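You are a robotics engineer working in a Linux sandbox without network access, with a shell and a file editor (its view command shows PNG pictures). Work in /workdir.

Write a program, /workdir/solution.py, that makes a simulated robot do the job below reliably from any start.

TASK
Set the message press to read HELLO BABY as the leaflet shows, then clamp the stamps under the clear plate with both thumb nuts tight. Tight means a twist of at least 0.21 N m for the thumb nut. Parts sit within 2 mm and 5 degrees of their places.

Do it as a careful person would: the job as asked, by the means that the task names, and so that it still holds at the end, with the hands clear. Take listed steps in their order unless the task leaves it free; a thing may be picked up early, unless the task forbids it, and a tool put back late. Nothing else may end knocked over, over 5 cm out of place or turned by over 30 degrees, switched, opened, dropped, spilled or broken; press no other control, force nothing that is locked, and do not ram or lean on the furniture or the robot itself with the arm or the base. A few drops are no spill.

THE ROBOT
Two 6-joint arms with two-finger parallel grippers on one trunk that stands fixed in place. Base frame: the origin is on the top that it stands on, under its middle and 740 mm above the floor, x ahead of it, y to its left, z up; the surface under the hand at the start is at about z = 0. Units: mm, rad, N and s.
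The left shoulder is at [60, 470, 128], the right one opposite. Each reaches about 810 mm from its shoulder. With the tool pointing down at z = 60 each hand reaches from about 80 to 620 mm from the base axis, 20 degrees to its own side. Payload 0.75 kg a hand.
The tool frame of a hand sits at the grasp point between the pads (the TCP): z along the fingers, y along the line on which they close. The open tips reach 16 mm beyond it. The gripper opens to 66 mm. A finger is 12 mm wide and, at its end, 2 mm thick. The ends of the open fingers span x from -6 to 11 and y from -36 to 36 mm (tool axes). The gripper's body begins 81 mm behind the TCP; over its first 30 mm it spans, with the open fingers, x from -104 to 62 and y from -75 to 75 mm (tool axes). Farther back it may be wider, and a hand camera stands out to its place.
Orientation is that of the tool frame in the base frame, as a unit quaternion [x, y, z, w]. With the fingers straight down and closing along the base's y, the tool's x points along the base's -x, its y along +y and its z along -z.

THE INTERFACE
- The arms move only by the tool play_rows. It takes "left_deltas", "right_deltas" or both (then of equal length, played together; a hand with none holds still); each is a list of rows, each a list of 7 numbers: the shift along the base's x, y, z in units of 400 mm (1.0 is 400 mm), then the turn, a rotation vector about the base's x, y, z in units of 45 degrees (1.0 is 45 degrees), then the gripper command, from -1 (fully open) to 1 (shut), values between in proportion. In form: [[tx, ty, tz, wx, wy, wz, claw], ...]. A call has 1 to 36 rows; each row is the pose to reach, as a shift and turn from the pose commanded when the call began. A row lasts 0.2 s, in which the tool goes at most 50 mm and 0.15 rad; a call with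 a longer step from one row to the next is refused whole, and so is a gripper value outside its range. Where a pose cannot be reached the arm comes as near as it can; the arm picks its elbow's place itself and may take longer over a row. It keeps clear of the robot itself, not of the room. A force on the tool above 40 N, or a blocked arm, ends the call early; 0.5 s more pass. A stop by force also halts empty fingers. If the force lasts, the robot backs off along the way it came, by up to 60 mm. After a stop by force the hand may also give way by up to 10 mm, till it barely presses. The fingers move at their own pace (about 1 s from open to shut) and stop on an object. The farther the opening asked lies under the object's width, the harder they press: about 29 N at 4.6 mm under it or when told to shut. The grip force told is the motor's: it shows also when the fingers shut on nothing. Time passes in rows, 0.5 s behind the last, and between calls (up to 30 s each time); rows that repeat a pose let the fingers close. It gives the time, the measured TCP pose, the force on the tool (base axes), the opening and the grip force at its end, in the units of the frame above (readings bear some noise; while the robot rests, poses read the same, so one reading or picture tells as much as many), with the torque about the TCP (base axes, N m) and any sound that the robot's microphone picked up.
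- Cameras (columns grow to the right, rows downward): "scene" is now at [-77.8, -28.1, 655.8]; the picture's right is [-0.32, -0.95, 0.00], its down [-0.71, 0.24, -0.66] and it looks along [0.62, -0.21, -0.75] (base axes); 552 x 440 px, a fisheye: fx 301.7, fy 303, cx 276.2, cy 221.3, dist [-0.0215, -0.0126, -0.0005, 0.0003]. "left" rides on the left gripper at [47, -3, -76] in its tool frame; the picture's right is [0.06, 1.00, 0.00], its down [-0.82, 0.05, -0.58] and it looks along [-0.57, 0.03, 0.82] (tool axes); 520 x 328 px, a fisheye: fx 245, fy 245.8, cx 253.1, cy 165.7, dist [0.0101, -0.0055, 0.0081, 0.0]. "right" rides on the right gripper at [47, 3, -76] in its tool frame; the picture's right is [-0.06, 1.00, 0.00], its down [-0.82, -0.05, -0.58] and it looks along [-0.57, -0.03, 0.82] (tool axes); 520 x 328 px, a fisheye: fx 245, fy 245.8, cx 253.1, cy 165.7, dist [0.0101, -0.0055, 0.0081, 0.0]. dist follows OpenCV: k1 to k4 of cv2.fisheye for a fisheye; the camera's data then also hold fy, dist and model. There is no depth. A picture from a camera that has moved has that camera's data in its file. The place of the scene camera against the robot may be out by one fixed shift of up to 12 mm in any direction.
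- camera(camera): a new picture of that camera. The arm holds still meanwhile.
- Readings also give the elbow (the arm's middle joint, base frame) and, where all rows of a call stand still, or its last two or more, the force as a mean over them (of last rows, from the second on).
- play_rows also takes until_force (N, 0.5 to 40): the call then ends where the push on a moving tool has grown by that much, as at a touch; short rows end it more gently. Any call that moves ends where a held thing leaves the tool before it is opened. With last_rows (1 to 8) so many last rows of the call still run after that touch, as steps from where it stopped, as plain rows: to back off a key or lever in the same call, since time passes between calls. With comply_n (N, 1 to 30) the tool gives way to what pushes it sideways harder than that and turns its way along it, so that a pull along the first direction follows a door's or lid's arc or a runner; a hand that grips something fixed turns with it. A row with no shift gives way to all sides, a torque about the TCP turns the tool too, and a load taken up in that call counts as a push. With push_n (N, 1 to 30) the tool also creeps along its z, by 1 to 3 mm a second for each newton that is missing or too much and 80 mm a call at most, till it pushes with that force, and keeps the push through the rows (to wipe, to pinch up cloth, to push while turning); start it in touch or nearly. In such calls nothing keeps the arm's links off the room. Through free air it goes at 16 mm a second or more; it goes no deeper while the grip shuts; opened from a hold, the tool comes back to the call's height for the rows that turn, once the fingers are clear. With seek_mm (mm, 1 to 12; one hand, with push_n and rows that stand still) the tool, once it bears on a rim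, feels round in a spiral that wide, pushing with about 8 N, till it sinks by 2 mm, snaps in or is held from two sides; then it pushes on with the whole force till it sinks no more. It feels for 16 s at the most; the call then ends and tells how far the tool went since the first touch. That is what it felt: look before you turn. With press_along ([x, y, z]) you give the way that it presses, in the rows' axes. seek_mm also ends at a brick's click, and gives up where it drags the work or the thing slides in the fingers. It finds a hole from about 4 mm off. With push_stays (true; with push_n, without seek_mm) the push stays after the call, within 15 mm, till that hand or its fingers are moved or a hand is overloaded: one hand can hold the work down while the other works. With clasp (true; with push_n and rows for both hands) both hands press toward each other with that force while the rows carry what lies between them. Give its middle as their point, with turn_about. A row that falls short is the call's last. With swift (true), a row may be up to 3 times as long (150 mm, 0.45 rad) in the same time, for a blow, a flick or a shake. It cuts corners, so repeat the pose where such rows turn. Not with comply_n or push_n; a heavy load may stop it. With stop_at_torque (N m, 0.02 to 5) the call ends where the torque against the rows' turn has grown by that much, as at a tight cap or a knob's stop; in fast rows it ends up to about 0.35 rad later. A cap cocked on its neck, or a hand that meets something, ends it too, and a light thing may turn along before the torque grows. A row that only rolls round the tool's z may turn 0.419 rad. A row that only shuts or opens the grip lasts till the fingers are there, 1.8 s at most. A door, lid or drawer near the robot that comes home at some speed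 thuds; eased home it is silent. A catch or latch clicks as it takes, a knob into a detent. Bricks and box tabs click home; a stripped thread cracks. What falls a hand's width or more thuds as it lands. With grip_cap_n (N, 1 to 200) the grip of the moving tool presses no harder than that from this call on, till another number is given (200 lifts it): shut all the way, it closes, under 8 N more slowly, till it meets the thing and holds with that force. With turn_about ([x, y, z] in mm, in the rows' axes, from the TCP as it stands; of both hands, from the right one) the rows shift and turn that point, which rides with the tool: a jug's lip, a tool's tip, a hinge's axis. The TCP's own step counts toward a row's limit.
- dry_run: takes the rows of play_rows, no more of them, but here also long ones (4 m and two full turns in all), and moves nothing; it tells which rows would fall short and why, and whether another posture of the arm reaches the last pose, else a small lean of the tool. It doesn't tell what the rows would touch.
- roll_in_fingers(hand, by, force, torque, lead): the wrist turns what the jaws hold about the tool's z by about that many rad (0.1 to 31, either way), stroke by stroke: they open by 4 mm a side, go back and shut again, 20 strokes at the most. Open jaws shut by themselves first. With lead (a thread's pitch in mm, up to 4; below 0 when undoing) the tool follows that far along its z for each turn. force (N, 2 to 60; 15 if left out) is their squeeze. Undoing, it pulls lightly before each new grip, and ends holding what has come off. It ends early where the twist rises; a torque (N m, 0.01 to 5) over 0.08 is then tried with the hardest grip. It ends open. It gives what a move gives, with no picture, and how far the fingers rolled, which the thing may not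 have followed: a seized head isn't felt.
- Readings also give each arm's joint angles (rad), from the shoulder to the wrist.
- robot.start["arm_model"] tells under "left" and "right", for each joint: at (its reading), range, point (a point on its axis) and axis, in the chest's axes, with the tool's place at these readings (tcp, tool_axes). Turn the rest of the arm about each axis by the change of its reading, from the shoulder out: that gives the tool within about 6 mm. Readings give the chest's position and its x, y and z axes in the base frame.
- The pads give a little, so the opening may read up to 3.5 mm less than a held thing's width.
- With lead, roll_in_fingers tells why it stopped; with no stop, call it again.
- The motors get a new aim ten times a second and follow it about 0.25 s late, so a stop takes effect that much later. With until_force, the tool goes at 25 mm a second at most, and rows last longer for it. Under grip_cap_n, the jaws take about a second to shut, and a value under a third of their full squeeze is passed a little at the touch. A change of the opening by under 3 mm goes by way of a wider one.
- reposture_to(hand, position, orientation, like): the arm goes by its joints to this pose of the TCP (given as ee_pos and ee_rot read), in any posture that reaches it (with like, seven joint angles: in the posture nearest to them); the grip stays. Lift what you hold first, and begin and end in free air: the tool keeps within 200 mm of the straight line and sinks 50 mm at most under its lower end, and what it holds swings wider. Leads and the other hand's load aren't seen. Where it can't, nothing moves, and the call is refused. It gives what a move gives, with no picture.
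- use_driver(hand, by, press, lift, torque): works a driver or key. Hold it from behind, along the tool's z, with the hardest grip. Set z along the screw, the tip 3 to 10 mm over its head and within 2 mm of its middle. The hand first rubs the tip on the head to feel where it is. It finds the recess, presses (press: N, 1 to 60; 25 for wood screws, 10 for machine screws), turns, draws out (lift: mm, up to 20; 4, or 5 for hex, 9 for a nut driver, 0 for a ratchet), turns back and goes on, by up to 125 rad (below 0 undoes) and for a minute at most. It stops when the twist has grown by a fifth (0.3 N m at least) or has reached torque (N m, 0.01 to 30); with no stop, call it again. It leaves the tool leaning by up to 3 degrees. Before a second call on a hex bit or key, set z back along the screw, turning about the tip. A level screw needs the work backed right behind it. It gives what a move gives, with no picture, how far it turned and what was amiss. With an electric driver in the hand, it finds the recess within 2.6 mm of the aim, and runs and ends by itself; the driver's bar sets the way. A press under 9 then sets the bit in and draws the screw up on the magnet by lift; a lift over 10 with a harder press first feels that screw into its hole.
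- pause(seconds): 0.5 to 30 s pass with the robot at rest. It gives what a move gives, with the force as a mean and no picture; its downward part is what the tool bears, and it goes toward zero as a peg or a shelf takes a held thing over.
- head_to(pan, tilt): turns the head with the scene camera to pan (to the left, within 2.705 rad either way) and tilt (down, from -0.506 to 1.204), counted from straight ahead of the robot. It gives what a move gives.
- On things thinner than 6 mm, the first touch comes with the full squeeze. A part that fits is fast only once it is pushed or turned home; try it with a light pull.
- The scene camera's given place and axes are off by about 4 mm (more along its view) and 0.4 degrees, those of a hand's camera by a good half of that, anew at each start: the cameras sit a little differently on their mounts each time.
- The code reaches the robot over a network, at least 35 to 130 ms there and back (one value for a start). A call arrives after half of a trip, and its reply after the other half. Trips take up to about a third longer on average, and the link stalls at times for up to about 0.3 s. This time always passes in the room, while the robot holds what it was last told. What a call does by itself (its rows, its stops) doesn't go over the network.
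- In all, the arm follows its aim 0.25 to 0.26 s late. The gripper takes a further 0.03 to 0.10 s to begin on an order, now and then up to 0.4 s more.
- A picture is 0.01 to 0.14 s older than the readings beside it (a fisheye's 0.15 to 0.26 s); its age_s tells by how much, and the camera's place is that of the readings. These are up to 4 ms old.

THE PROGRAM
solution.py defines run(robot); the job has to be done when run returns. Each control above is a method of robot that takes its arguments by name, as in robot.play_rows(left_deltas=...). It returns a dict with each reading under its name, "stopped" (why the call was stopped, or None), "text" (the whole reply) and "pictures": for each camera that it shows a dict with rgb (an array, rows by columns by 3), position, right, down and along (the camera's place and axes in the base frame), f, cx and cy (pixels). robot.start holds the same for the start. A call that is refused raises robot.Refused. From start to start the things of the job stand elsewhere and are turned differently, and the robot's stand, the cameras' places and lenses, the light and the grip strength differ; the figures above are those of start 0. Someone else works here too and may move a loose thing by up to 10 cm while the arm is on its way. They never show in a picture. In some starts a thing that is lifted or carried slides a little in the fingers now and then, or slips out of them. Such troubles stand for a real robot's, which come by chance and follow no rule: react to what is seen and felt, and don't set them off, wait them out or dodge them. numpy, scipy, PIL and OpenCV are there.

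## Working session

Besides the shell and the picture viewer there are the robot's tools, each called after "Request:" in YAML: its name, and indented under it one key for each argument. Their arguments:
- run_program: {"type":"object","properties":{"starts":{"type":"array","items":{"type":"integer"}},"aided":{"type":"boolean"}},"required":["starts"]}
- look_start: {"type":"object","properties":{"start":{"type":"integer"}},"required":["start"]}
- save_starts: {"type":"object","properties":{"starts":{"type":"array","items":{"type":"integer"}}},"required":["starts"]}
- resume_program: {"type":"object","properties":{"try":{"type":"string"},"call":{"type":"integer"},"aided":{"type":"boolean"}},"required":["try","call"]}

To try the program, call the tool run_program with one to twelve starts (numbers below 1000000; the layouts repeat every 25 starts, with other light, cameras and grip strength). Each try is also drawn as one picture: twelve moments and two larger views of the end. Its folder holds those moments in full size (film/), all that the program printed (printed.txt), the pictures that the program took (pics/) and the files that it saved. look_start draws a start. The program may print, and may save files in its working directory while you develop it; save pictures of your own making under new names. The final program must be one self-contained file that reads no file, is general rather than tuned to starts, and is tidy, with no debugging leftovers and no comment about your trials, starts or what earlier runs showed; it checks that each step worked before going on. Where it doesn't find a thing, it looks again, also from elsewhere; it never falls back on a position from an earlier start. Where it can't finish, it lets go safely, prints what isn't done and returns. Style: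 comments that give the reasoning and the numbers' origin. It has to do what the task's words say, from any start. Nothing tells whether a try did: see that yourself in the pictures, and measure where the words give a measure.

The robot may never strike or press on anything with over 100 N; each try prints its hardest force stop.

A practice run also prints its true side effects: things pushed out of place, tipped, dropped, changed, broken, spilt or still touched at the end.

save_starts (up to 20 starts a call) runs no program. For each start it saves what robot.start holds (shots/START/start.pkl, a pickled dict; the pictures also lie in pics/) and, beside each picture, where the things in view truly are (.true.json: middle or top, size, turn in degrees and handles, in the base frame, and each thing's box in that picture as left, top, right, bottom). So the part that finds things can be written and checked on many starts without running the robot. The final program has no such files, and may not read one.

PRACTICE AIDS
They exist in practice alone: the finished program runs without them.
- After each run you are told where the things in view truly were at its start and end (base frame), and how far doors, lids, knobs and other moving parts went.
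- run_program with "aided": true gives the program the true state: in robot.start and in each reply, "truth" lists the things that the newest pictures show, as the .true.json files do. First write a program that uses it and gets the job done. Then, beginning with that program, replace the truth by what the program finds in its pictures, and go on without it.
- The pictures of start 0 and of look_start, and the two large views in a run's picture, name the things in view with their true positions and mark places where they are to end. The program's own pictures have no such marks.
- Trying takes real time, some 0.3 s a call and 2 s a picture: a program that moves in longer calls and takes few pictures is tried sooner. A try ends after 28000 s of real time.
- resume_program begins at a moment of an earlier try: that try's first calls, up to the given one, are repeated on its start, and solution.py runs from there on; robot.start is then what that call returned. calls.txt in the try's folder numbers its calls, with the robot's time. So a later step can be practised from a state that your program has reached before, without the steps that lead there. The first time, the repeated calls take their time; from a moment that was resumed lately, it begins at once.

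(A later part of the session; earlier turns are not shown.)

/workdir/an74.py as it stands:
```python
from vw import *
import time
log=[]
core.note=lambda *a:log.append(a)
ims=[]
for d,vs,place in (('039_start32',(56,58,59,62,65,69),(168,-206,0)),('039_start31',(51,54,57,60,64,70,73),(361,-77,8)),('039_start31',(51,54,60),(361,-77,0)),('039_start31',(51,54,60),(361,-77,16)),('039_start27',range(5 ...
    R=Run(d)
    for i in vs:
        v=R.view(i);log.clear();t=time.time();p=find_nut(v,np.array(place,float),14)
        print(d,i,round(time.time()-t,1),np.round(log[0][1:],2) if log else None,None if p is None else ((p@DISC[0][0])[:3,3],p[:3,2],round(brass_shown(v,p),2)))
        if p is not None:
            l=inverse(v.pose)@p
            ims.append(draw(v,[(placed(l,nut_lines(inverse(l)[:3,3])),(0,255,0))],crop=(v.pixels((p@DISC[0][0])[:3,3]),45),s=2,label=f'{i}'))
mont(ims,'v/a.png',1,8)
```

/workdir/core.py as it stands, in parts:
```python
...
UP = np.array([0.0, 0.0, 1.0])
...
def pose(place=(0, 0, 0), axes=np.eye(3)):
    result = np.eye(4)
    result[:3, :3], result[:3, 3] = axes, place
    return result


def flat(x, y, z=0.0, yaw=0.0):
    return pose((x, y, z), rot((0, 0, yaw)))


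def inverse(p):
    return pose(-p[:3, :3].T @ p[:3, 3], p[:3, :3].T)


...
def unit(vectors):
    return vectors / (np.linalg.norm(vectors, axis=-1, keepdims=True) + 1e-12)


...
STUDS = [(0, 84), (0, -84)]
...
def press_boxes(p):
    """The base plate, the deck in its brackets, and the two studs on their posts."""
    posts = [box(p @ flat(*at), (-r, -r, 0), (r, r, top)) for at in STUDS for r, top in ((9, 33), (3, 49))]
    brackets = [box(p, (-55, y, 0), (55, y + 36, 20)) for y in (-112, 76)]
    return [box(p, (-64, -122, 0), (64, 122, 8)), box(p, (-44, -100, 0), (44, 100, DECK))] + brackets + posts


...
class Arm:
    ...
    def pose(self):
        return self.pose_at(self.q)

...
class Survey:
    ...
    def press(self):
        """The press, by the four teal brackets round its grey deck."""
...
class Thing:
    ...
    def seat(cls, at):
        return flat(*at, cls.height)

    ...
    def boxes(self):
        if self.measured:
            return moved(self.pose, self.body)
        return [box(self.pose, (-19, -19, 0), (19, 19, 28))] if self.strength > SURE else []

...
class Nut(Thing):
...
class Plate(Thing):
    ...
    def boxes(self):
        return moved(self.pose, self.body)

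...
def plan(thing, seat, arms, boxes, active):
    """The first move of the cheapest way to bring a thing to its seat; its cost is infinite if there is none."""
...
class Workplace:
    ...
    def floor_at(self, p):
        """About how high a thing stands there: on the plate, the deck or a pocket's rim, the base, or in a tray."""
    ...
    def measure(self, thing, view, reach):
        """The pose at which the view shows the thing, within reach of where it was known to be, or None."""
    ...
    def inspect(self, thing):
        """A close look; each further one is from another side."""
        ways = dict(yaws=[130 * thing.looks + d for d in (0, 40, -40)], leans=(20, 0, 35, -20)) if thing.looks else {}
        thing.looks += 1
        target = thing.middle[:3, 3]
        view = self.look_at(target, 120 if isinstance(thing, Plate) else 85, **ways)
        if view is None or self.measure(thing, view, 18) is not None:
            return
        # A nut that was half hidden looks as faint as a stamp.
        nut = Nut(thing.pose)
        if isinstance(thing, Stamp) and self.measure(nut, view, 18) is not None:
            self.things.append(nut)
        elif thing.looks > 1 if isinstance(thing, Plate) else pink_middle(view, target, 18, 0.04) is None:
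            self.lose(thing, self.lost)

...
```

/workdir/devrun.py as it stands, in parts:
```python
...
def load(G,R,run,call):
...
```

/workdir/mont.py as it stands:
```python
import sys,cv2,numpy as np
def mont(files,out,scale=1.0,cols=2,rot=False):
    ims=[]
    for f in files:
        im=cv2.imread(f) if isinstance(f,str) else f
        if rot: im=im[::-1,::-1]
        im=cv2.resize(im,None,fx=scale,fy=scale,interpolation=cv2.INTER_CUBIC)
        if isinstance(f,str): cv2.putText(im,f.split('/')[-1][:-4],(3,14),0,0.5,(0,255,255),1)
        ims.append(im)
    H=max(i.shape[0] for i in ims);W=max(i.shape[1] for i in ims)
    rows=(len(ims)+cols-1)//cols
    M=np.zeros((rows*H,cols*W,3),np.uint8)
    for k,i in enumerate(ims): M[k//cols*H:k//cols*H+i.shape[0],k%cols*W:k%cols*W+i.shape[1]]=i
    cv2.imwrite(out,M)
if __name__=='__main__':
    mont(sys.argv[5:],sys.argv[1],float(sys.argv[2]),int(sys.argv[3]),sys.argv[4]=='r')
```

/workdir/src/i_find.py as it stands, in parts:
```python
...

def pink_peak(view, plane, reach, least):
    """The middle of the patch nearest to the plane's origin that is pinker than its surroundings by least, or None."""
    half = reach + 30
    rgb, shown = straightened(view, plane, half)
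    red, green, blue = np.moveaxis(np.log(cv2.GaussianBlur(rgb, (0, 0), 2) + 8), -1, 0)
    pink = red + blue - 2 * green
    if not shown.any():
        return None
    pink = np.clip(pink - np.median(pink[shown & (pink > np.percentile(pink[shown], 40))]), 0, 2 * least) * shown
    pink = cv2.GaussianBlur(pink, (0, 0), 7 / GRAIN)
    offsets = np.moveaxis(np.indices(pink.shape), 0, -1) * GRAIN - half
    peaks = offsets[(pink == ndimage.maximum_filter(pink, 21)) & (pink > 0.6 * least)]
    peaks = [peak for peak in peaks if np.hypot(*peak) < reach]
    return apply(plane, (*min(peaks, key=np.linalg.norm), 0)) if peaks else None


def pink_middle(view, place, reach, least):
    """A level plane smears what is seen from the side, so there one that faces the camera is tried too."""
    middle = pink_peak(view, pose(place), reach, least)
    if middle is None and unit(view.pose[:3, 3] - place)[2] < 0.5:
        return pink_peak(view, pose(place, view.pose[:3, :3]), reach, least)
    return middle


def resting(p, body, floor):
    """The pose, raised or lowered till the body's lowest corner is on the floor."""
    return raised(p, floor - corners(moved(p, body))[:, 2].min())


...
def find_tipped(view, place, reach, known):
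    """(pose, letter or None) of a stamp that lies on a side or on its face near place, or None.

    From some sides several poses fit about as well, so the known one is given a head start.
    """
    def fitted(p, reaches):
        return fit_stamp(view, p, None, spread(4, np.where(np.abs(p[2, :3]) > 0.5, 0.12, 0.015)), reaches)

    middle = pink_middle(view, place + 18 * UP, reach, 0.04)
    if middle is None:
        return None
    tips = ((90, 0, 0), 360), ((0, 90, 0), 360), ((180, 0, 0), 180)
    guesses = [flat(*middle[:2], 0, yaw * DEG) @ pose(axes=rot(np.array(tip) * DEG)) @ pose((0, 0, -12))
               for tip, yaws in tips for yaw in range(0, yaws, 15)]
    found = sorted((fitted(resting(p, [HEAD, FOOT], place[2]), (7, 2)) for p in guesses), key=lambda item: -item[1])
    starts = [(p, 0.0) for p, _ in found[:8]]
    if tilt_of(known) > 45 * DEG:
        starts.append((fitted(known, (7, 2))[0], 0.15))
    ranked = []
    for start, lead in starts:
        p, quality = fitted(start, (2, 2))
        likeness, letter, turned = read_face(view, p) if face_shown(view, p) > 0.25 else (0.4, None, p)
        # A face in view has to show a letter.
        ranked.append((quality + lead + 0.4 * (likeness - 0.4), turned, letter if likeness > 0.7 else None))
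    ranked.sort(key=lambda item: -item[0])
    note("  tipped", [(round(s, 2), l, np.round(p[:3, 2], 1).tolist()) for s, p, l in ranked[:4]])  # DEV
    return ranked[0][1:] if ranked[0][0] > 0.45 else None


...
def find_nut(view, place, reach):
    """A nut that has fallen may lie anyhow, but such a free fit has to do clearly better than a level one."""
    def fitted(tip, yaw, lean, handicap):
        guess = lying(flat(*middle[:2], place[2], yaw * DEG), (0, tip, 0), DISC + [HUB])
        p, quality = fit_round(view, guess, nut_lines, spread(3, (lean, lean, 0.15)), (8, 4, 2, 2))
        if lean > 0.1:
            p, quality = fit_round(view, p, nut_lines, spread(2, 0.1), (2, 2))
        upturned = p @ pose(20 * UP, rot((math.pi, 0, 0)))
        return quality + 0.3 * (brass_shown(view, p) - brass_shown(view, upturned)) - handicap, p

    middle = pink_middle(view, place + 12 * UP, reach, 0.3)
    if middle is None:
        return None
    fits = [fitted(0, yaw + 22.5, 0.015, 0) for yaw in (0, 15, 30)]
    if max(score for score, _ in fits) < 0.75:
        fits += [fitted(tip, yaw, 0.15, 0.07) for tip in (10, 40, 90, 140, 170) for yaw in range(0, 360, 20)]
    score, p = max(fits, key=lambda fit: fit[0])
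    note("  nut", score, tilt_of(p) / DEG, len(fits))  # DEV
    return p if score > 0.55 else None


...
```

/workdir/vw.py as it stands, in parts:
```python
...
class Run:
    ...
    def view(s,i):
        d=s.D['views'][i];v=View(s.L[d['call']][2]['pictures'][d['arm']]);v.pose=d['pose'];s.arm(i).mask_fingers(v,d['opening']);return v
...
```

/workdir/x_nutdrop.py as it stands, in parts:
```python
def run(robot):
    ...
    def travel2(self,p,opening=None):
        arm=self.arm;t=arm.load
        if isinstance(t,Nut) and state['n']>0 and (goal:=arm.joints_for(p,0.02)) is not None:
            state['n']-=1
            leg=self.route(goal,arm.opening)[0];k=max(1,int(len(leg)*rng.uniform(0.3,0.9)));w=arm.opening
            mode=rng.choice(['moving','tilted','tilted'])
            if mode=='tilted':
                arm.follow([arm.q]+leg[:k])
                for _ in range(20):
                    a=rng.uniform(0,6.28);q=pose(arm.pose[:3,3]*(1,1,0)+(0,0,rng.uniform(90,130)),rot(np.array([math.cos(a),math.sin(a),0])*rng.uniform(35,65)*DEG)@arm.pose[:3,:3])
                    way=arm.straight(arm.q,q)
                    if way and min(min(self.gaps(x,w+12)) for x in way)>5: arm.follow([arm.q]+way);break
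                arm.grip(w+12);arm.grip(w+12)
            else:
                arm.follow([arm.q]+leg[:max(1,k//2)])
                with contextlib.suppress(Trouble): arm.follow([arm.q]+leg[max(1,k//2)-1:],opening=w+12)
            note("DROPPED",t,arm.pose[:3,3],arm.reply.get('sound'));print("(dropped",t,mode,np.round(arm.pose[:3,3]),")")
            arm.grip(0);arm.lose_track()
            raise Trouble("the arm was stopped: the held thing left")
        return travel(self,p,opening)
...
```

```bash
cd /workdir; python - <<'E'
def sub(p,a,b):
    s=open(p).read();assert s.count(a)==1,(p,a,s.count(a));open(p,'w').write(s.replace(a,b))
p='src/i_find.py';s=open(p).read()
a=s.index('def pink_middle');b=s.index('def resting')
s=(s[:a]+s[b:]).replace('def pink_peak','def pink_middle');open(p,'w').write(s)
sub(p,"pink_middle(view, place + 18 * UP, reach, 0.04)","pink_middle(view, pose(place + 18 * UP), reach, 0.04)")
sub(p,"    middle = pink_middle(view, place + 12 * UP, reach, 0.3)\n","""    # A level plane would smear what is seen from the side.
    axes = view.pose[:3, :3] if unit(view.pose[:3, 3] - place)[2] < 0.6 else np.eye(3)
    middle = pink_middle(view, pose(place + 12 * UP, axes), reach, 0.3)
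""")
sub('src/l_place.py',"pink_middle(view, target, 18, 0.04)","pink_middle(view, pose(target), 18, 0.04)")
E
./build.sh; grep -n pink_middle core.py; python an74.py | cut -c1-130 | grep -v start31; ./mk.sh x_nutdrop.py; sed -i "s/rng.choice(\['moving','tilted','tilted'\])/rng.choice(['moving','tilted','tilted','tilted'])/" x_nutdrop.py; ./mk.sh x_nutdrop.py
```

```text
1223:def pink_middle(view, plane, reach, least):
1257:    middle = pink_middle(view, pose(place + 18 * UP), reach, 0.04)
1304:    middle = pink_middle(view, pose(place + 12 * UP, axes), reach, 0.3)
1767:        elif thing.looks > 1 if isinstance(thing, Plate) else pink_middle(view, pose(target), 18, 0.04) is None:
039_start32 56 2.4 [ 0.77 90.79 93.  ] (array([ 163.41, -198.14,   13.27]), array([-0.48,  0.88, -0.01]), np.float64(0.0))
039_start32 58 1.5 [ 0.69 90.16 93.  ] (array([ 163.2 , -197.51,   14.24]), array([-0.48,  0.88, -0.  ]), np.float64(0.0))
039_start32 59 1.6 [ 0.75 90.92 93.  ] (array([ 163.75, -198.65,   12.89]), array([-0.49,  0.87, -0.02]), np.float64(0.0))
039_start32 62 1.6 [ 0.71 90.9  93.  ] (array([ 163.04, -198.48,   12.64]), array([-0.48,  0.87, -0.02]), np.float64(0.0))
039_start32 65 1.6 [ 0.7  91.14 93.  ] (array([ 163.59, -198.82,   13.2 ]), array([-0.49,  0.87, -0.02]), np.float64(0.0))
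039_start32 69 1.6 [ 0.74 90.98 93.  ] (array([ 163.58, -198.48,   13.14]), array([-0.48,  0.88, -0.02]), np.float64(0.0))
039_start27 52 2.1 [  1.02 177.35  93.  ] (array([284.1 , -61.1 ,   9.44]), array([-0.02, -0.04, -1.  ]), np.float64(1.0))
039_start27 53 2.1 [  1.01 176.81  93.  ] (array([284.19, -62.03,   9.37]), array([-0.04, -0.03, -1.  ]), np.float64(1.0))
039_start27 54 2.2 [  0.94 178.89  93.  ] (array([282.79, -58.84,   6.95]), array([ 0.02, -0.01, -1.  ]), np.float64(1.0))
039_start27 55 2.1 [  0.96 179.12  93.  ] (array([283.29, -58.9 ,   6.43]), array([ 0.01,  0.01, -1.  ]), np.float64(1.0))
039_start27 56 2.1 [  0.94 179.02  93.  ] (array([283.08, -57.98,   7.18]), array([ 0.02,  0.01, -1.  ]), np.float64(1.0))
039_start27 57 2.1 [  0.96 179.44  93.  ] (array([283.29, -58.11,   6.27]), array([ 0.01,  0.01, -1.  ]), np.float64(1.0))
039_start27 58 2.1 [  0.95 179.23  93.  ] (array([282.69, -58.18,   7.36]), array([ 0.01,  0.01, -1.  ]), np.float64(1.0))
039_start27 59 1.6 [  0.97 178.97  93.  ] (array([282.52, -58.49,   5.97]), array([ 0.01,  0.01, -1.  ]), np.float64(1.0))
039_start27 60 1.9 [  0.97 179.03  93.  ] (array([282.56, -58.1 ,   7.45]), array([ 0.02,  0.01, -1.  ]), np.float64(1.0))
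039_start27 75 1.6 [ 0.82 91.91 93.  ] (array([ 241.32, -197.48,   13.34]), array([ 1.  ,  0.01, -0.03]), np.float64(0.0))
039_start27 77 1.9 [ 0.7  90.82 93.  ] (array([ 243.23, -196.58,   15.35]), array([ 1.  , -0.01, -0.01]), np.float64(0.0))
039_start27 79 1.5 [ 0.8  91.99 93.  ] (array([ 241.  , -197.36,   13.56]), array([ 1.  ,  0.  , -0.03]), np.float64(0.0))
039_start29 51 1.7 [ 0.8 79.1 93. ] (array([ 121.66, -262.37,   13.36]), array([-0.92,  0.35,  0.19]), np.float64(1.0))
039_start29 52 1.5 [ 0.82 90.77 93.  ] (array([ 123.72, -264.83,   13.78]), array([-0.93,  0.38, -0.01]), np.float64(0.0))
039_start29 53 1.7 [ 0.8  90.08 93.  ] (array([ 123.88, -264.98,   13.75]), array([-0.93,  0.37, -0.  ]), np.float64(0.0))
039_start29 54 1.6 [ 0.8 90.3 93. ] (array([ 124.18, -265.18,   13.39]), array([-0.93,  0.37, -0.01]), np.float64(0.0))
039_start29 56 1.5 [ 0.66 90.42 93.  ] (array([ 121.91, -263.61,   14.81]), array([-0.93,  0.37, -0.01]), np.float64(0.0))
039_start29 57 1.7 [ 0.79 90.04 93.  ] (array([ 123.84, -264.82,   13.37]), array([-0.93,  0.37, -0.  ]), np.float64(0.0))
039_start29 58 2.2 [ 0.79 90.28 93.  ] (array([ 123.99, -264.94,   13.52]), array([-0.93,  0.37, -0.  ]), np.float64(0.0))
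```

```bash
cd /workdir; cat > an76.py <<'E'
from vw import *
import devrun,time
G=vars(core);G['checkpoint']=lambda j:None
class Rr: pass
R=Rr();job=devrun.load(G,R,'039_start31',163)
job.fixed=press_boxes(job.press)+job.fixed[7:]
print(len(job.fixed))
Rn=Run('039_start31');nut=Nut(flat(361,-77,8));print(job.floor_at(nut.pose))
for i in (51,60,70):
    nut=Nut(flat(361,-77,8));job.measure(nut,Rn.view(i),18);t=time.time()
    m=plan(nut,job.press@Nut.seat(STUDS[1]),job.arms,job.boxes(nut),None);print(i,(inverse(job.press)@nut.middle)[:3,3],m.cost,m.opening,time.time()-t)
E
python an76.py
```

```text
11
8
51 [59.12 55.06 13.77] inf None 0.6829991340637207
60 [59.65 53.46 14.14] 61.55087109453061 33.4 9.976083278656006
70 [59.23 53.51 13.39] 60.87843536263608 33.4 11.677888631820679
```

Request:
run_program:
  starts: [31,32,33,34,35,36,37,38,39,40]
  aided: true

```text
start 31: the program ran to its end; ended at 337 s after 213 calls; force stops 0; side effects: none; picture: runs/040_start31/film.png
truly, at the start (base frame, mm): letter b stamp middle [176.0, 272.0, 11.0], turned 82.0 degrees; letter o stamp middle [402.0, -35.0, 11.0], turned 129.0 degrees; letter y stamp middle [265.0, 250.0, 11.0], turned -133.0 degrees; letter l stamp middle [92.0, 59.0, 11.0], turned -87.0 degrees; letter a stamp middle [454.0, -74.0, 11.0], turned 61.0 degrees; letter e stamp middle [469.0, -371.0, 11.0], turned 165.0 degrees; letter l stamp middle [410.0, -343.0, 11.0], turned 171.0 degrees; letter h stamp middle [485.0, -426.0, 11.0], turned 72.0 degrees; letter b stamp middle [407.0, -274.0, 11.0], turned -77.0 degrees; clamp plate middle [556.0, 132.0, 18.0], turned 172.0 degrees; thumb nut middle [484.0, -181.0, 8.0], turned -106.0 degrees; thumb nut middle [403.0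, -105.0, 8.0], turned -175.0 degrees; letter f stamp middle [258.0, 57.0, 15.0], turned -90.0 degrees; press frame middle [295.0, -130.0, 28.0], turned -90.0 degrees; letter r stamp middle [312.0, -317.0, 15.0], turned -90.0 degrees; letter v stamp middle [258.0, -365.0, 15.0], turned -90.0 degrees
truly, at the end (base frame, mm): letter b stamp middle [176.0, 272.0, 11.0], turned 82.0 degrees; letter o stamp middle [402.0, -35.0, 11.0], turned 129.0 degrees; letter y stamp middle [265.0, 250.0, 11.0], turned -133.0 degrees; letter l stamp middle [92.0, 59.0, 11.0], turned -87.0 degrees; letter a stamp middle [420.0, -77.0, 11.0], turned -2.0 degrees; letter e stamp middle [469.0, -371.0, 11.0], turned 165.0 degrees; letter l stamp middle [410.0, -343.0, 11.0], turned 171.0 degrees; letter h stamp middle [485.0, -426.0, 11.0], turned 72.0 degrees; letter b stamp middle [407.0, -274.0, 11.0], turned -77.0 degrees; clamp plate middle [295.0, -130.0, 51.0], turned 90.0 degrees; thumb nut middle [296.0, -45.0, 52.0], turned -35.0 degrees; thumb nut middle [296.0, -213.0, 52.0], turned -139.0 degrees; letter v stamp middle [258.0, -365.0, 15.0], turned -90.0 degrees; letter r stamp middle [312.0, -317.0, 15.0], turned -90.0 degrees; press frame middle [296.0, -129.0, 28.0], turned -90.0 degrees; leaflet middle [623.0, -263.0, 133.0], turned -79.0 degrees
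the nut is no longer where it was
the fingers met something above the nut
(dropped nut tilted [ 378. -121.  113.] )
the arm was stopped: the held thing left
nut set (0, 84)
(dropped nut tilted [ 393. -121.  119.] )
the arm was stopped: the held thing left
nut set (0, -84)
DONE

start 32: the program ran to its end; ended at 569 s after 306 calls; force stops 0; side effects: none; picture: runs/040_start32/film.png
truly, at the start (base frame, mm): letter b stamp middle [386.0, 44.0, 11.0], turned -100.0 degrees; letter o stamp middle [175.0, 37.0, 11.0], turned 100.0 degrees; letter y stamp middle [80.0, 86.0, 11.0], turned -115.0 degrees; letter l stamp middle [287.0, 237.0, 11.0], turned 80.0 degrees; letter a stamp middle [438.0, -89.0, 11.0], turned 67.0 degrees; letter e stamp middle [408.0, -223.0, 11.0], turned 75.0 degrees; letter l stamp middle [415.0, -367.0, 11.0], turned 131.0 degrees; letter h stamp middle [495.0, -348.0, 11.0], turned 120.0 degrees; letter b stamp middle [224.0, -485.0, 11.0], turned -123.0 degrees; clamp plate middle [438.0, 194.0, 18.0], turned -87.0 degrees; thumb nut middle [418.0, -19.0, 8.0], turned -123.0 degrees; thumb nut middle [171.0, -319.0, 8.0], turned -95.0 degrees; press frame middle [295.0, -130.0, 28.0], turned -90.0 degrees; letter f stamp middle [258.0, 57.0, 15.0], turned -90.0 degrees; letter r stamp middle [312.0, -317.0, 15.0], turned -90.0 degrees; letter v stamp middle [258.0, -365.0, 15.0], turned -90.0 degrees
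truly, at the end (base frame, mm): letter b stamp middle [386.0, 44.0, 11.0], turned -100.0 degrees; letter o stamp middle [175.0, 37.0, 11.0], turned 100.0 degrees; letter y stamp middle [80.0, 86.0, 11.0], turned -115.0 degrees; letter l stamp middle [287.0, 237.0, 11.0], turned 80.0 degrees; letter a stamp middle [438.0, -89.0, 11.0], turned 67.0 degrees; letter e stamp middle [408.0, -223.0, 11.0], turned 75.0 degrees; letter l stamp middle [415.0, -367.0, 11.0], turned 131.0 degrees; letter h stamp middle [495.0, -348.0, 11.0], turned 120.0 degrees; letter b stamp middle [224.0, -485.0, 11.0], turned -123.0 degrees; clamp plate middle [295.0, -130.0, 51.0], turned 90.0 degrees; thumb nut middle [295.0, -45.0, 52.0], turned -34.0 degrees; thumb nut middle [86.0, -109.0, 13.0], turned -55.0 degrees; letter v stamp middle [258.0, -365.0, 15.0], turned -90.0 degrees; letter r stamp middle [312.0, -317.0, 15.0], turned -90.0 degrees; press frame middle [295.0, -129.0, 28.0], turned -90.0 degrees
the plate has slipped out of the fingers
(dropped nut tilted [ 233. -163.  122.] )
the arm was stopped: the held thing left
nut set (0, 84)
(dropped nut tilted [ 182. -208.  110.] )
the arm was stopped: the held thing left
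not done: no nut was found

start 33: the program ran to its end; ended at 283 s after 168 calls; force stops 0; side effects: none; picture: runs/040_start33/film.png
truly, at the start (base frame, mm): letter b stamp middle [376.0, 34.0, 11.0], turned -67.0 degrees; letter o stamp middle [15.0, 157.0, 11.0], turned 27.0 degrees; letter y stamp middle [342.0, 2.0, 11.0], turned 140.0 degrees; letter l stamp middle [54.0, 84.0, 11.0], turned -152.0 degrees; letter a stamp middle [133.0, 143.0, 11.0], turned -67.0 degrees; letter e stamp middle [136.0, -274.0, 11.0], turned -125.0 degrees; letter l stamp middle [41.0, -220.0, 11.0], turned 59.0 degrees; letter h stamp middle [137.0, -337.0, 11.0], turned -93.0 degrees; letter b stamp middle [342.0, -235.0, 11.0], turned -78.0 degrees; clamp plate middle [396.0, 185.0, 18.0], turned -90.0 degrees; thumb nut middle [393.0, -407.0, 8.0], turned -101.0 degrees; thumb nut middle [273.0, -428.0, 8.0], turned 151.0 degrees; press frame middle [245.0, -80.0, 28.0], turned -90.0 degrees; letter f stamp middle [208.0, 107.0, 15.0], turned -90.0 degrees; letter r stamp middle [262.0, -267.0, 15.0], turned -90.0 degrees; leaflet middle [568.0, -149.0, 133.0], turned -96.0 degrees
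truly, at the end (base frame, mm): letter b stamp middle [376.0, 34.0, 11.0], turned -67.0 degrees; letter o stamp middle [15.0, 157.0, 11.0], turned 27.0 degrees; letter y stamp middle [342.0, 2.0, 11.0], turned 140.0 degrees; letter l stamp middle [54.0, 84.0, 11.0], turned -152.0 degrees; letter a stamp middle [133.0, 143.0, 11.0], turned -67.0 degrees; letter e stamp middle [136.0, -274.0, 11.0], turned -125.0 degrees; letter l stamp middle [41.0, -220.0, 11.0], turned 59.0 degrees; letter h stamp middle [137.0, -337.0, 11.0], turned -93.0 degrees; letter b stamp middle [342.0, -235.0, 11.0], turned -78.0 degrees; clamp plate middle [245.0, -80.0, 51.0], turned 90.0 degrees; thumb nut middle [245.0, 5.0, 52.0], turned -168.0 degrees; thumb nut middle [245.0, -163.0, 52.0], turned 137.0 degrees; letter v stamp middle [208.0, -315.0, 15.0], turned -90.0 degrees; letter r stamp middle [262.0, -267.0, 15.0], turned -90.0 degrees; letter f stamp middle [208.0, 107.0, 15.0], turned -90.0 degrees; leaflet middle [568.0, -149.0, 133.0], turned -96.0 degrees
(dropped nut tilted [ 272. -344.  106.] )
the arm was stopped: the held thing left
nut set (0, 84)
(dropped nut tilted [ 311. -421.  123.] )
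the arm was stopped: the held thing left
nut set (0, -84)
DONE

start 34: the program ran to its end; ended at 1452 s after 519 calls; force stops 0; side effects: none; picture: runs/040_start34/film.png
truly, at the start (base frame, mm): letter b stamp middle [24.0, 211.0, 11.0], turned -158.0 degrees; letter o stamp middle [126.0, 341.0, 11.0], turned 73.0 degrees; letter y stamp middle [342.0, 72.0, 11.0], turned 22.0 degrees; letter l stamp middle [376.0, -44.0, 11.0], turned 104.0 degrees; letter a stamp middle [327.0, -3.0, 11.0], turned 59.0 degrees; letter e stamp middle [420.0, 70.0, 11.0], turned 134.0 degrees; letter l stamp middle [410.0, -132.0, 11.0], turned 116.0 degrees; letter h stamp middle [386.0, -309.0, 11.0], turned 99.0 degrees; letter b stamp middle [346.0, -118.0, 11.0], turned 127.0 degrees; clamp plate middle [368.0, 312.0, 18.0], turned -58.0 degrees; thumb nut middle [485.0, -241.0, 8.0], turned 135.0 degrees; thumb nut middle [357.0, -208.0, 8.0], turned -90.0 degrees; press frame middle [245.0, -30.0, 28.0], turned -90.0 degrees; letter f stamp middle [208.0, 157.0, 15.0], turned -90.0 degrees; letter r stamp middle [262.0, -217.0, 15.0], turned -90.0 degrees; leaflet middle [588.0, 26.0, 133.0], turned -95.0 degrees
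truly, at the end (base frame, mm): letter b stamp middle [24.0, 211.0, 11.0], turned -158.0 degrees; letter o stamp middle [126.0, 341.0, 11.0], turned 73.0 degrees; letter y stamp middle [342.0, 72.0, 11.0], turned 22.0 degrees; letter l stamp middle [376.0, -44.0, 11.0], turned 104.0 degrees; letter a stamp middle [334.0, -10.0, 11.0], turned 49.0 degrees; letter e stamp middle [420.0, 70.0, 11.0], turned 134.0 degrees; letter l stamp middle [410.0, -132.0, 11.0], turned 116.0 degrees; letter h stamp middle [386.0, -309.0, 11.0], turned 99.0 degrees; letter b stamp middle [346.0, -118.0, 11.0], turned 127.0 degrees; clamp plate middle [244.0, -30.0, 51.0], turned -90.0 degrees; thumb nut middle [245.0, 55.0, 52.0], turned -74.0 degrees; thumb nut middle [323.0, 9.0, 13.0], turned -130.0 degrees; letter v stamp middle [208.0, -265.0, 15.0], turned -90.0 degrees; letter r stamp middle [262.0, -217.0, 15.0], turned -90.0 degrees; letter f stamp middle [208.0, 157.0, 15.0], turned -90.0 degrees
(dropped nut tilted [274. -10. 122.] )
the arm was stopped: the held thing left
nut set (0, 84)
the nut is no longer where it was
the fingers find no room at the nut
the nut is no longer where it was
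the nut is no longer where it was
the fingers find no room at the nut
the nut is no longer where it was
the nut is no longer where it was
the nut is no longer where it was
the fingers find no room at the nut
the fingers find no room at the nut
the nut is no longer where it was
the nut is no longer where it was
the fingers find no room at the nut
the nut is no longer where it was
the fingers find no room at the nut
the fingers find no room at the nut
the fingers find no room at the nut
the nut is no longer where it was
the fingers find no room at the nut
the nut is no longer where it was
the fingers find no room at the nut
the nut is no longer where it was
the fingers find no room at the nut
the fingers find no room at the nut
not done: the nut is not in its place

start 35: the program ran to its end; ended at 502 s after 235 calls; force stops 0; side effects: none; picture: runs/040_start35/film.png
truly, at the start (base frame, mm): letter b stamp middle [117.0, 183.0, 11.0], turned -124.0 degrees; letter o stamp middle [122.0, -84.0, 11.0], turned 154.0 degrees; letter y stamp middle [284.0, 257.0, 11.0], turned -166.0 degrees; letter l stamp middle [181.0, 13.0, 11.0], turned -55.0 degrees; letter a stamp middle [345.0, -188.0, 11.0], turned -126.0 degrees; letter e stamp middle [346.0, -383.0, 11.0], turned 31.0 degrees; letter l stamp middle [422.0, -259.0, 11.0], turned 43.0 degrees; letter h stamp middle [340.0, -307.0, 11.0], turned 72.0 degrees; letter b stamp middle [424.0, -471.0, 11.0], turned -145.0 degrees; clamp plate middle [409.0, 35.0, 18.0], turned -108.0 degrees; thumb nut middle [477.0, -360.0, 8.0], turned 68.0 degrees; thumb nut middle [114.0, -285.0, 8.0], turned -78.0 degrees; letter r stamp middle [262.0, -317.0, 15.0], turned -90.0 degrees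; letter f stamp middle [208.0, 57.0, 15.0], turned -90.0 degrees; press frame middle [245.0, -130.0, 28.0], turned -90.0 degrees; letter v stamp middle [208.0, -365.0, 15.0], turned -90.0 degrees
truly, at the end (base frame, mm): letter b stamp middle [117.0, 183.0, 11.0], turned -124.0 degrees; letter o stamp middle [122.0, -84.0, 11.0], turned 154.0 degrees; letter y stamp middle [284.0, 257.0, 11.0], turned -166.0 degrees; letter l stamp middle [181.0, 13.0, 11.0], turned -55.0 degrees; letter a stamp middle [345.0, -188.0, 11.0], turned -126.0 degrees; letter e stamp middle [346.0, -383.0, 11.0], turned 31.0 degrees; letter l stamp middle [422.0, -259.0, 11.0], turned 43.0 degrees; letter h stamp middle [340.0, -307.0, 11.0], turned 72.0 degrees; letter b stamp middle [424.0, -471.0, 11.0], turned -145.0 degrees; clamp plate middle [245.0, -130.0, 51.0], turned -90.0 degrees; thumb nut middle [245.0, -45.0, 52.0], turned -120.0 degrees; thumb nut middle [246.0, -213.0, 52.0], turned 47.0 degrees; letter v stamp middle [208.0, -365.0, 15.0], turned -90.0 degrees; letter r stamp middle [262.0, -317.0, 15.0], turned -90.0 degrees; press frame middle [246.0, -129.0, 28.0], turned -90.0 degrees
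the plate is no longer where it was
(dropped nut tilted [ 165. -178.  101.] )
the arm was stopped: the held thing left
nut set (0, 84)
(dropped nut moving [ 141. -197.  100.] )
the arm was stopped: the held thing left
nut set (0, -84)
DONE

start 36: the program ran to its end; ended at 532 s after 235 calls; force stops 0; side effects: none; picture: runs/040_start36/film.png
truly, at the start (base frame, mm): letter b stamp middle [331.0, 77.0, 11.0], turned -16.0 degrees; letter o stamp middle [417.0, 150.0, 11.0], turned 101.0 degrees; letter y stamp middle [185.0, 383.0, 11.0], turned 21.0 degrees; letter l stamp middle [202.0, 163.0, 11.0], turned 49.0 degrees; letter a stamp middle [308.0, -31.0, 11.0], turned -52.0 degrees; letter e stamp middle [331.0, -143.0, 11.0], turned -119.0 degrees; letter l stamp middle [154.0, -366.0, 11.0], turned -130.0 degrees; letter h stamp middle [285.0, -292.0, 11.0], turned -27.0 degrees; letter b stamp middle [6.0, -271.0, 11.0], turned -156.0 degrees; clamp plate middle [393.0, 357.0, 18.0], turned -28.0 degrees; thumb nut middle [395.0, -278.0, 8.0], turned -69.0 degrees; thumb nut middle [396.0, -218.0, 8.0], turned -38.0 degrees; letter r stamp middle [212.0, -167.0, 15.0], turned -90.0 degrees; leaflet middle [550.0, -79.0, 133.0], turned -90.0 degrees; press frame middle [195.0, 20.0, 28.0], turned -90.0 degrees; letter v stamp middle [158.0, -215.0, 15.0], turned -90.0 degrees
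truly, at the end (base frame, mm): letter b stamp middle [331.0, 77.0, 11.0], turned -16.0 degrees; letter o stamp middle [417.0, 150.0, 11.0], turned 101.0 degrees; letter y stamp middle [185.0, 383.0, 11.0], turned 21.0 degrees; letter l stamp middle [202.0, 163.0, 11.0], turned 49.0 degrees; letter a stamp middle [290.0, -7.0, 11.0], turned -57.0 degrees; letter e stamp middle [295.0, -152.0, 11.0], turned -136.0 degrees; letter l stamp middle [154.0, -366.0, 11.0], turned -130.0 degrees; letter h stamp middle [285.0, -292.0, 11.0], turned -27.0 degrees; letter b stamp middle [6.0, -271.0, 11.0], turned -156.0 degrees; clamp plate middle [196.0, 19.0, 51.0], turned -90.0 degrees; thumb nut middle [196.0, 103.0, 52.0], turned 11.0 degrees; thumb nut middle [317.0, -32.0, 8.0], turned 157.0 degrees; letter v stamp middle [158.0, -215.0, 15.0], turned -90.0 degrees; letter f stamp middle [158.0, 207.0, 15.0], turned -90.0 degrees; letter r stamp middle [212.0, -167.0, 15.0], turned -90.0 degrees
(dropped nut tilted [ 392. -139.   91.] )
the arm was stopped: the held thing left
nut set (0, 84)
(dropped nut tilted [ 349. -120.   98.] )
the arm was stopped: the held thing left
not done: no nut was found

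start 37: the program ran to its end; ended at 501 s after 245 calls; force stops 0; side effects: none; picture: runs/040_start37/film.png
truly, at the start (base frame, mm): letter b stamp middle [169.0, 235.0, 11.0], turned 3.0 degrees; letter o stamp middle [258.0, 105.0, 15.0], turned -90.0 degrees; letter y stamp middle [148.0, 95.0, 11.0], turned 122.0 degrees; letter l stamp middle [440.0, 60.0, 11.0], turned -95.0 degrees; letter a stamp middle [400.0, -218.0, 11.0], turned 158.0 degrees; letter e stamp middle [372.0, -454.0, 11.0], turned 6.0 degrees; letter l stamp middle [326.0, -272.0, 11.0], turned -58.0 degrees; letter h stamp middle [387.0, -346.0, 11.0], turned 67.0 degrees; letter b stamp middle [179.0, -326.0, 11.0], turned -171.0 degrees; clamp plate middle [398.0, 196.0, 18.0], turned 98.0 degrees; thumb nut middle [122.0, -150.0, 8.0], turned 91.0 degrees; thumb nut middle [450.0, -43.0, 8.0], turned -73.0 degrees; press frame middle [295.0, -130.0, 28.0], turned -90.0 degrees; letter f stamp middle [258.0, 57.0, 15.0], turned -90.0 degrees; letter r stamp middle [312.0, -317.0, 15.0], turned -90.0 degrees; leaflet middle [632.0, -55.0, 133.0], turned -89.0 degrees
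truly, at the end (base frame, mm): letter b stamp middle [169.0, 235.0, 11.0], turned 3.0 degrees; letter o stamp middle [258.0, 105.0, 15.0], turned -90.0 degrees; letter y stamp middle [148.0, 95.0, 11.0], turned 122.0 degrees; letter l stamp middle [440.0, 60.0, 11.0], turned -95.0 degrees; letter a stamp middle [400.0, -218.0, 11.0], turned 158.0 degrees; letter e stamp middle [372.0, -454.0, 11.0], turned 6.0 degrees; letter l stamp middle [326.0, -272.0, 11.0], turned -58.0 degrees; letter h stamp middle [387.0, -346.0, 11.0], turned 67.0 degrees; letter b stamp middle [179.0, -326.0, 11.0], turned -171.0 degrees; clamp plate middle [295.0, -130.0, 51.0], turned -90.0 degrees; thumb nut middle [296.0, -213.0, 52.0], turned 84.0 degrees; thumb nut middle [295.0, -45.0, 52.0], turned 7.0 degrees; letter v stamp middle [258.0, -365.0, 15.0], turned -90.0 degrees; letter r stamp middle [312.0, -317.0, 15.0], turned -90.0 degrees; press frame middle [295.0, -129.0, 28.0], turned -90.0 degrees
(dropped nut moving [299. -49. 104.] )
the arm was stopped: the held thing left
nut set (0, 84)
(dropped nut tilted [ 127. -165.  121.] )
the arm was stopped: the held thing left
the right arm does not reach [ 161. -102.   19.]
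nut set (0, -84)
DONE

start 38: the program ran to its end; ended at 365 s after 213 calls; force stops 0; side effects: none; picture: runs/040_start38/film.png
truly, at the start (base frame, mm): letter b stamp middle [183.0, 320.0, 11.0], turned -104.0 degrees; letter o stamp middle [146.0, 4.0, 11.0], turned -68.0 degrees; letter y stamp middle [397.0, 30.0, 11.0], turned 67.0 degrees; letter l stamp middle [93.0, 130.0, 11.0], turned -147.0 degrees; letter a stamp middle [175.0, 226.0, 11.0], turned -68.0 degrees; letter e stamp middle [386.0, -369.0, 11.0], turned -138.0 degrees; letter l stamp middle [276.0, -401.0, 11.0], turned 1.0 degrees; letter h stamp middle [401.0, -319.0, 11.0], turned 115.0 degrees; letter b stamp middle [430.0, -83.0, 11.0], turned 68.0 degrees; clamp plate middle [480.0, 176.0, 18.0], turned 16.0 degrees; thumb nut middle [144.0, -72.0, 8.0], turned 8.0 degrees; thumb nut middle [435.0, -256.0, 8.0], turned -141.0 degrees; press frame middle [295.0, -30.0, 28.0], turned -90.0 degrees; letter r stamp middle [312.0, -217.0, 15.0], turned -90.0 degrees; letter v stamp middle [258.0, -265.0, 15.0], turned -90.0 degrees; leaflet middle [590.0, -125.0, 133.0], turned -91.0 degrees
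truly, at the end (base frame, mm): letter b stamp middle [183.0, 320.0, 11.0], turned -104.0 degrees; letter o stamp middle [146.0, 4.0, 11.0], turned -68.0 degrees; letter y stamp middle [397.0, 30.0, 11.0], turned 67.0 degrees; letter l stamp middle [93.0, 130.0, 11.0], turned -147.0 degrees; letter a stamp middle [175.0, 226.0, 11.0], turned -68.0 degrees; letter e stamp middle [386.0, -369.0, 11.0], turned -138.0 degrees; letter l stamp middle [276.0, -401.0, 11.0], turned 1.0 degrees; letter h stamp middle [401.0, -319.0, 11.0], turned 115.0 degrees; letter b stamp middle [430.0, -83.0, 11.0], turned 68.0 degrees; clamp plate middle [295.0, -30.0, 51.0], turned 90.0 degrees; thumb nut middle [295.0, -113.0, 52.0], turned -175.0 degrees; thumb nut middle [295.0, 55.0, 51.0], turned 13.0 degrees; letter v stamp middle [258.0, -265.0, 15.0], turned -90.0 degrees; letter r stamp middle [312.0, -217.0, 15.0], turned -90.0 degrees; letter f stamp middle [258.0, 157.0, 15.0], turned -90.0 degrees
the nut is no longer where it was
(dropped nut moving [288.  55. 101.] )
the arm was stopped: the held thing left
nut set (0, 84)
(dropped nut tilted [ 242. -120.  131.] )
the arm was stopped: the held thing left
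nut set (0, -84)
DONE

start 39: the program ran to its end; ended at 488 s after 275 calls; force stops 0; side effects: none; picture: runs/040_start39/film.png
truly, at the start (base frame, mm): letter b stamp middle [462.0, 43.0, 11.0], turned -115.0 degrees; letter o stamp middle [383.0, 104.0, 11.0], turned 125.0 degrees; letter y stamp middle [355.0, 36.0, 11.0], turned -46.0 degrees; letter l stamp middle [420.0, -131.0, 11.0], turned -113.0 degrees; letter a stamp middle [442.0, -58.0, 11.0], turned 111.0 degrees; letter e stamp middle [475.0, -381.0, 11.0], turned -59.0 degrees; letter l stamp middle [140.0, -259.0, 11.0], turned 129.0 degrees; letter h stamp middle [475.0, -130.0, 11.0], turned 89.0 degrees; letter b stamp middle [374.0, -92.0, 11.0], turned -165.0 degrees; clamp plate middle [220.0, 237.0, 18.0], turned -159.0 degrees; thumb nut middle [476.0, -450.0, 8.0], turned 2.0 degrees; thumb nut middle [405.0, -503.0, 8.0], turned -130.0 degrees; letter f stamp middle [258.0, 57.0, 15.0], turned -90.0 degrees; press frame middle [295.0, -130.0, 28.0], turned -90.0 degrees; letter r stamp middle [312.0, -317.0, 15.0], turned -90.0 degrees; letter v stamp middle [258.0, -365.0, 15.0], turned -90.0 degrees
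truly, at the end (base frame, mm): letter b stamp middle [462.0, 43.0, 11.0], turned -115.0 degrees; letter o stamp middle [383.0, 104.0, 11.0], turned 125.0 degrees; letter y stamp middle [355.0, 36.0, 11.0], turned -46.0 degrees; letter l stamp middle [420.0, -131.0, 11.0], turned -113.0 degrees; letter a stamp middle [442.0, -58.0, 11.0], turned 111.0 degrees; letter e stamp middle [475.0, -381.0, 11.0], turned -59.0 degrees; letter l stamp middle [140.0, -259.0, 11.0], turned 129.0 degrees; letter h stamp middle [475.0, -130.0, 11.0], turned 89.0 degrees; letter b stamp middle [374.0, -92.0, 11.0], turned -165.0 degrees; clamp plate middle [295.0, -130.0, 51.0], turned 90.0 degrees; thumb nut middle [296.0, -45.0, 52.0], turned -35.0 degrees; thumb nut middle [296.0, -213.0, 52.0], turned -94.0 degrees; letter v stamp middle [258.0, -365.0, 15.0], turned -90.0 degrees; letter r stamp middle [312.0, -317.0, 15.0], turned -90.0 degrees; press frame middle [296.0, -129.0, 28.0], turned -90.0 degrees
the left arm was stopped: stopped in row 8 (left hand): the held thing left the tool; the commanded pose is now the measured one
the plate has slipped out of the fingers
(dropped nut tilted [ 340. -240.   96.] )
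the arm was stopped: the held thing left
nut set (0, 84)
(dropped nut tilted [ 475. -200.  127.] )
the arm was stopped: the held thing left
nut set (0, -84)
DONE

start 40: the program ran to its end; ended at 523 s after 269 calls; force stops 0; side effects: none; picture: runs/040_start40/film.png
truly, at the start (base frame, mm): letter b stamp middle [432.0, -14.0, 11.0], turned 167.0 degrees; letter o stamp middle [176.0, 64.0, 11.0], turned -51.0 degrees; letter y stamp middle [172.0, 119.0, 11.0], turned -148.0 degrees; letter l stamp middle [428.0, 85.0, 11.0], turned 171.0 degrees; letter a stamp middle [429.0, -83.0, 11.0], turned -46.0 degrees; letter e stamp middle [405.0, -488.0, 11.0], turned 116.0 degrees; letter l stamp middle [440.0, -217.0, 11.0], turned 5.0 degrees; letter h stamp middle [373.0, -250.0, 11.0], turned -167.0 degrees; letter b stamp middle [136.0, -316.0, 11.0], turned -114.0 degrees; clamp plate middle [372.0, 234.0, 18.0], turned -5.0 degrees; thumb nut middle [480.0, 42.0, 8.0], turned -174.0 degrees; thumb nut middle [86.0, -163.0, 8.0], turned 76.0 degrees; press frame middle [295.0, -130.0, 28.0], turned -90.0 degrees; letter r stamp middle [312.0, -317.0, 15.0], turned -90.0 degrees; letter f stamp middle [258.0, 57.0, 15.0], turned -90.0 degrees; letter v stamp middle [258.0, -365.0, 15.0], turned -90.0 degrees
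truly, at the end (base frame, mm): letter b stamp middle [432.0, -14.0, 11.0], turned 167.0 degrees; letter o stamp middle [176.0, 64.0, 11.0], turned -51.0 degrees; letter y stamp middle [172.0, 119.0, 11.0], turned -148.0 degrees; letter l stamp middle [428.0, 85.0, 11.0], turned 171.0 degrees; letter a stamp middle [429.0, -83.0, 11.0], turned -46.0 degrees; letter e stamp middle [405.0, -488.0, 11.0], turned 116.0 degrees; letter l stamp middle [440.0, -217.0, 11.0], turned 5.0 degrees; letter h stamp middle [373.0, -250.0, 11.0], turned -167.0 degrees; letter b stamp middle [136.0, -316.0, 11.0], turned -114.0 degrees; clamp plate middle [295.0, -129.0, 51.0], turned 90.0 degrees; thumb nut middle [295.0, -45.0, 52.0], turned 96.0 degrees; thumb nut middle [240.0, -184.0, 21.0], turned -124.0 degrees; letter v stamp middle [258.0, -365.0, 15.0], turned -90.0 degrees; letter r stamp middle [312.0, -317.0, 15.0], turned -90.0 degrees; press frame middle [295.0, -129.0, 28.0], turned -90.0 degrees
(dropped nut tilted [262. -64. 131.] )
the arm was stopped: the held thing left
nut set (0, 84)
not done: no nut was found
```

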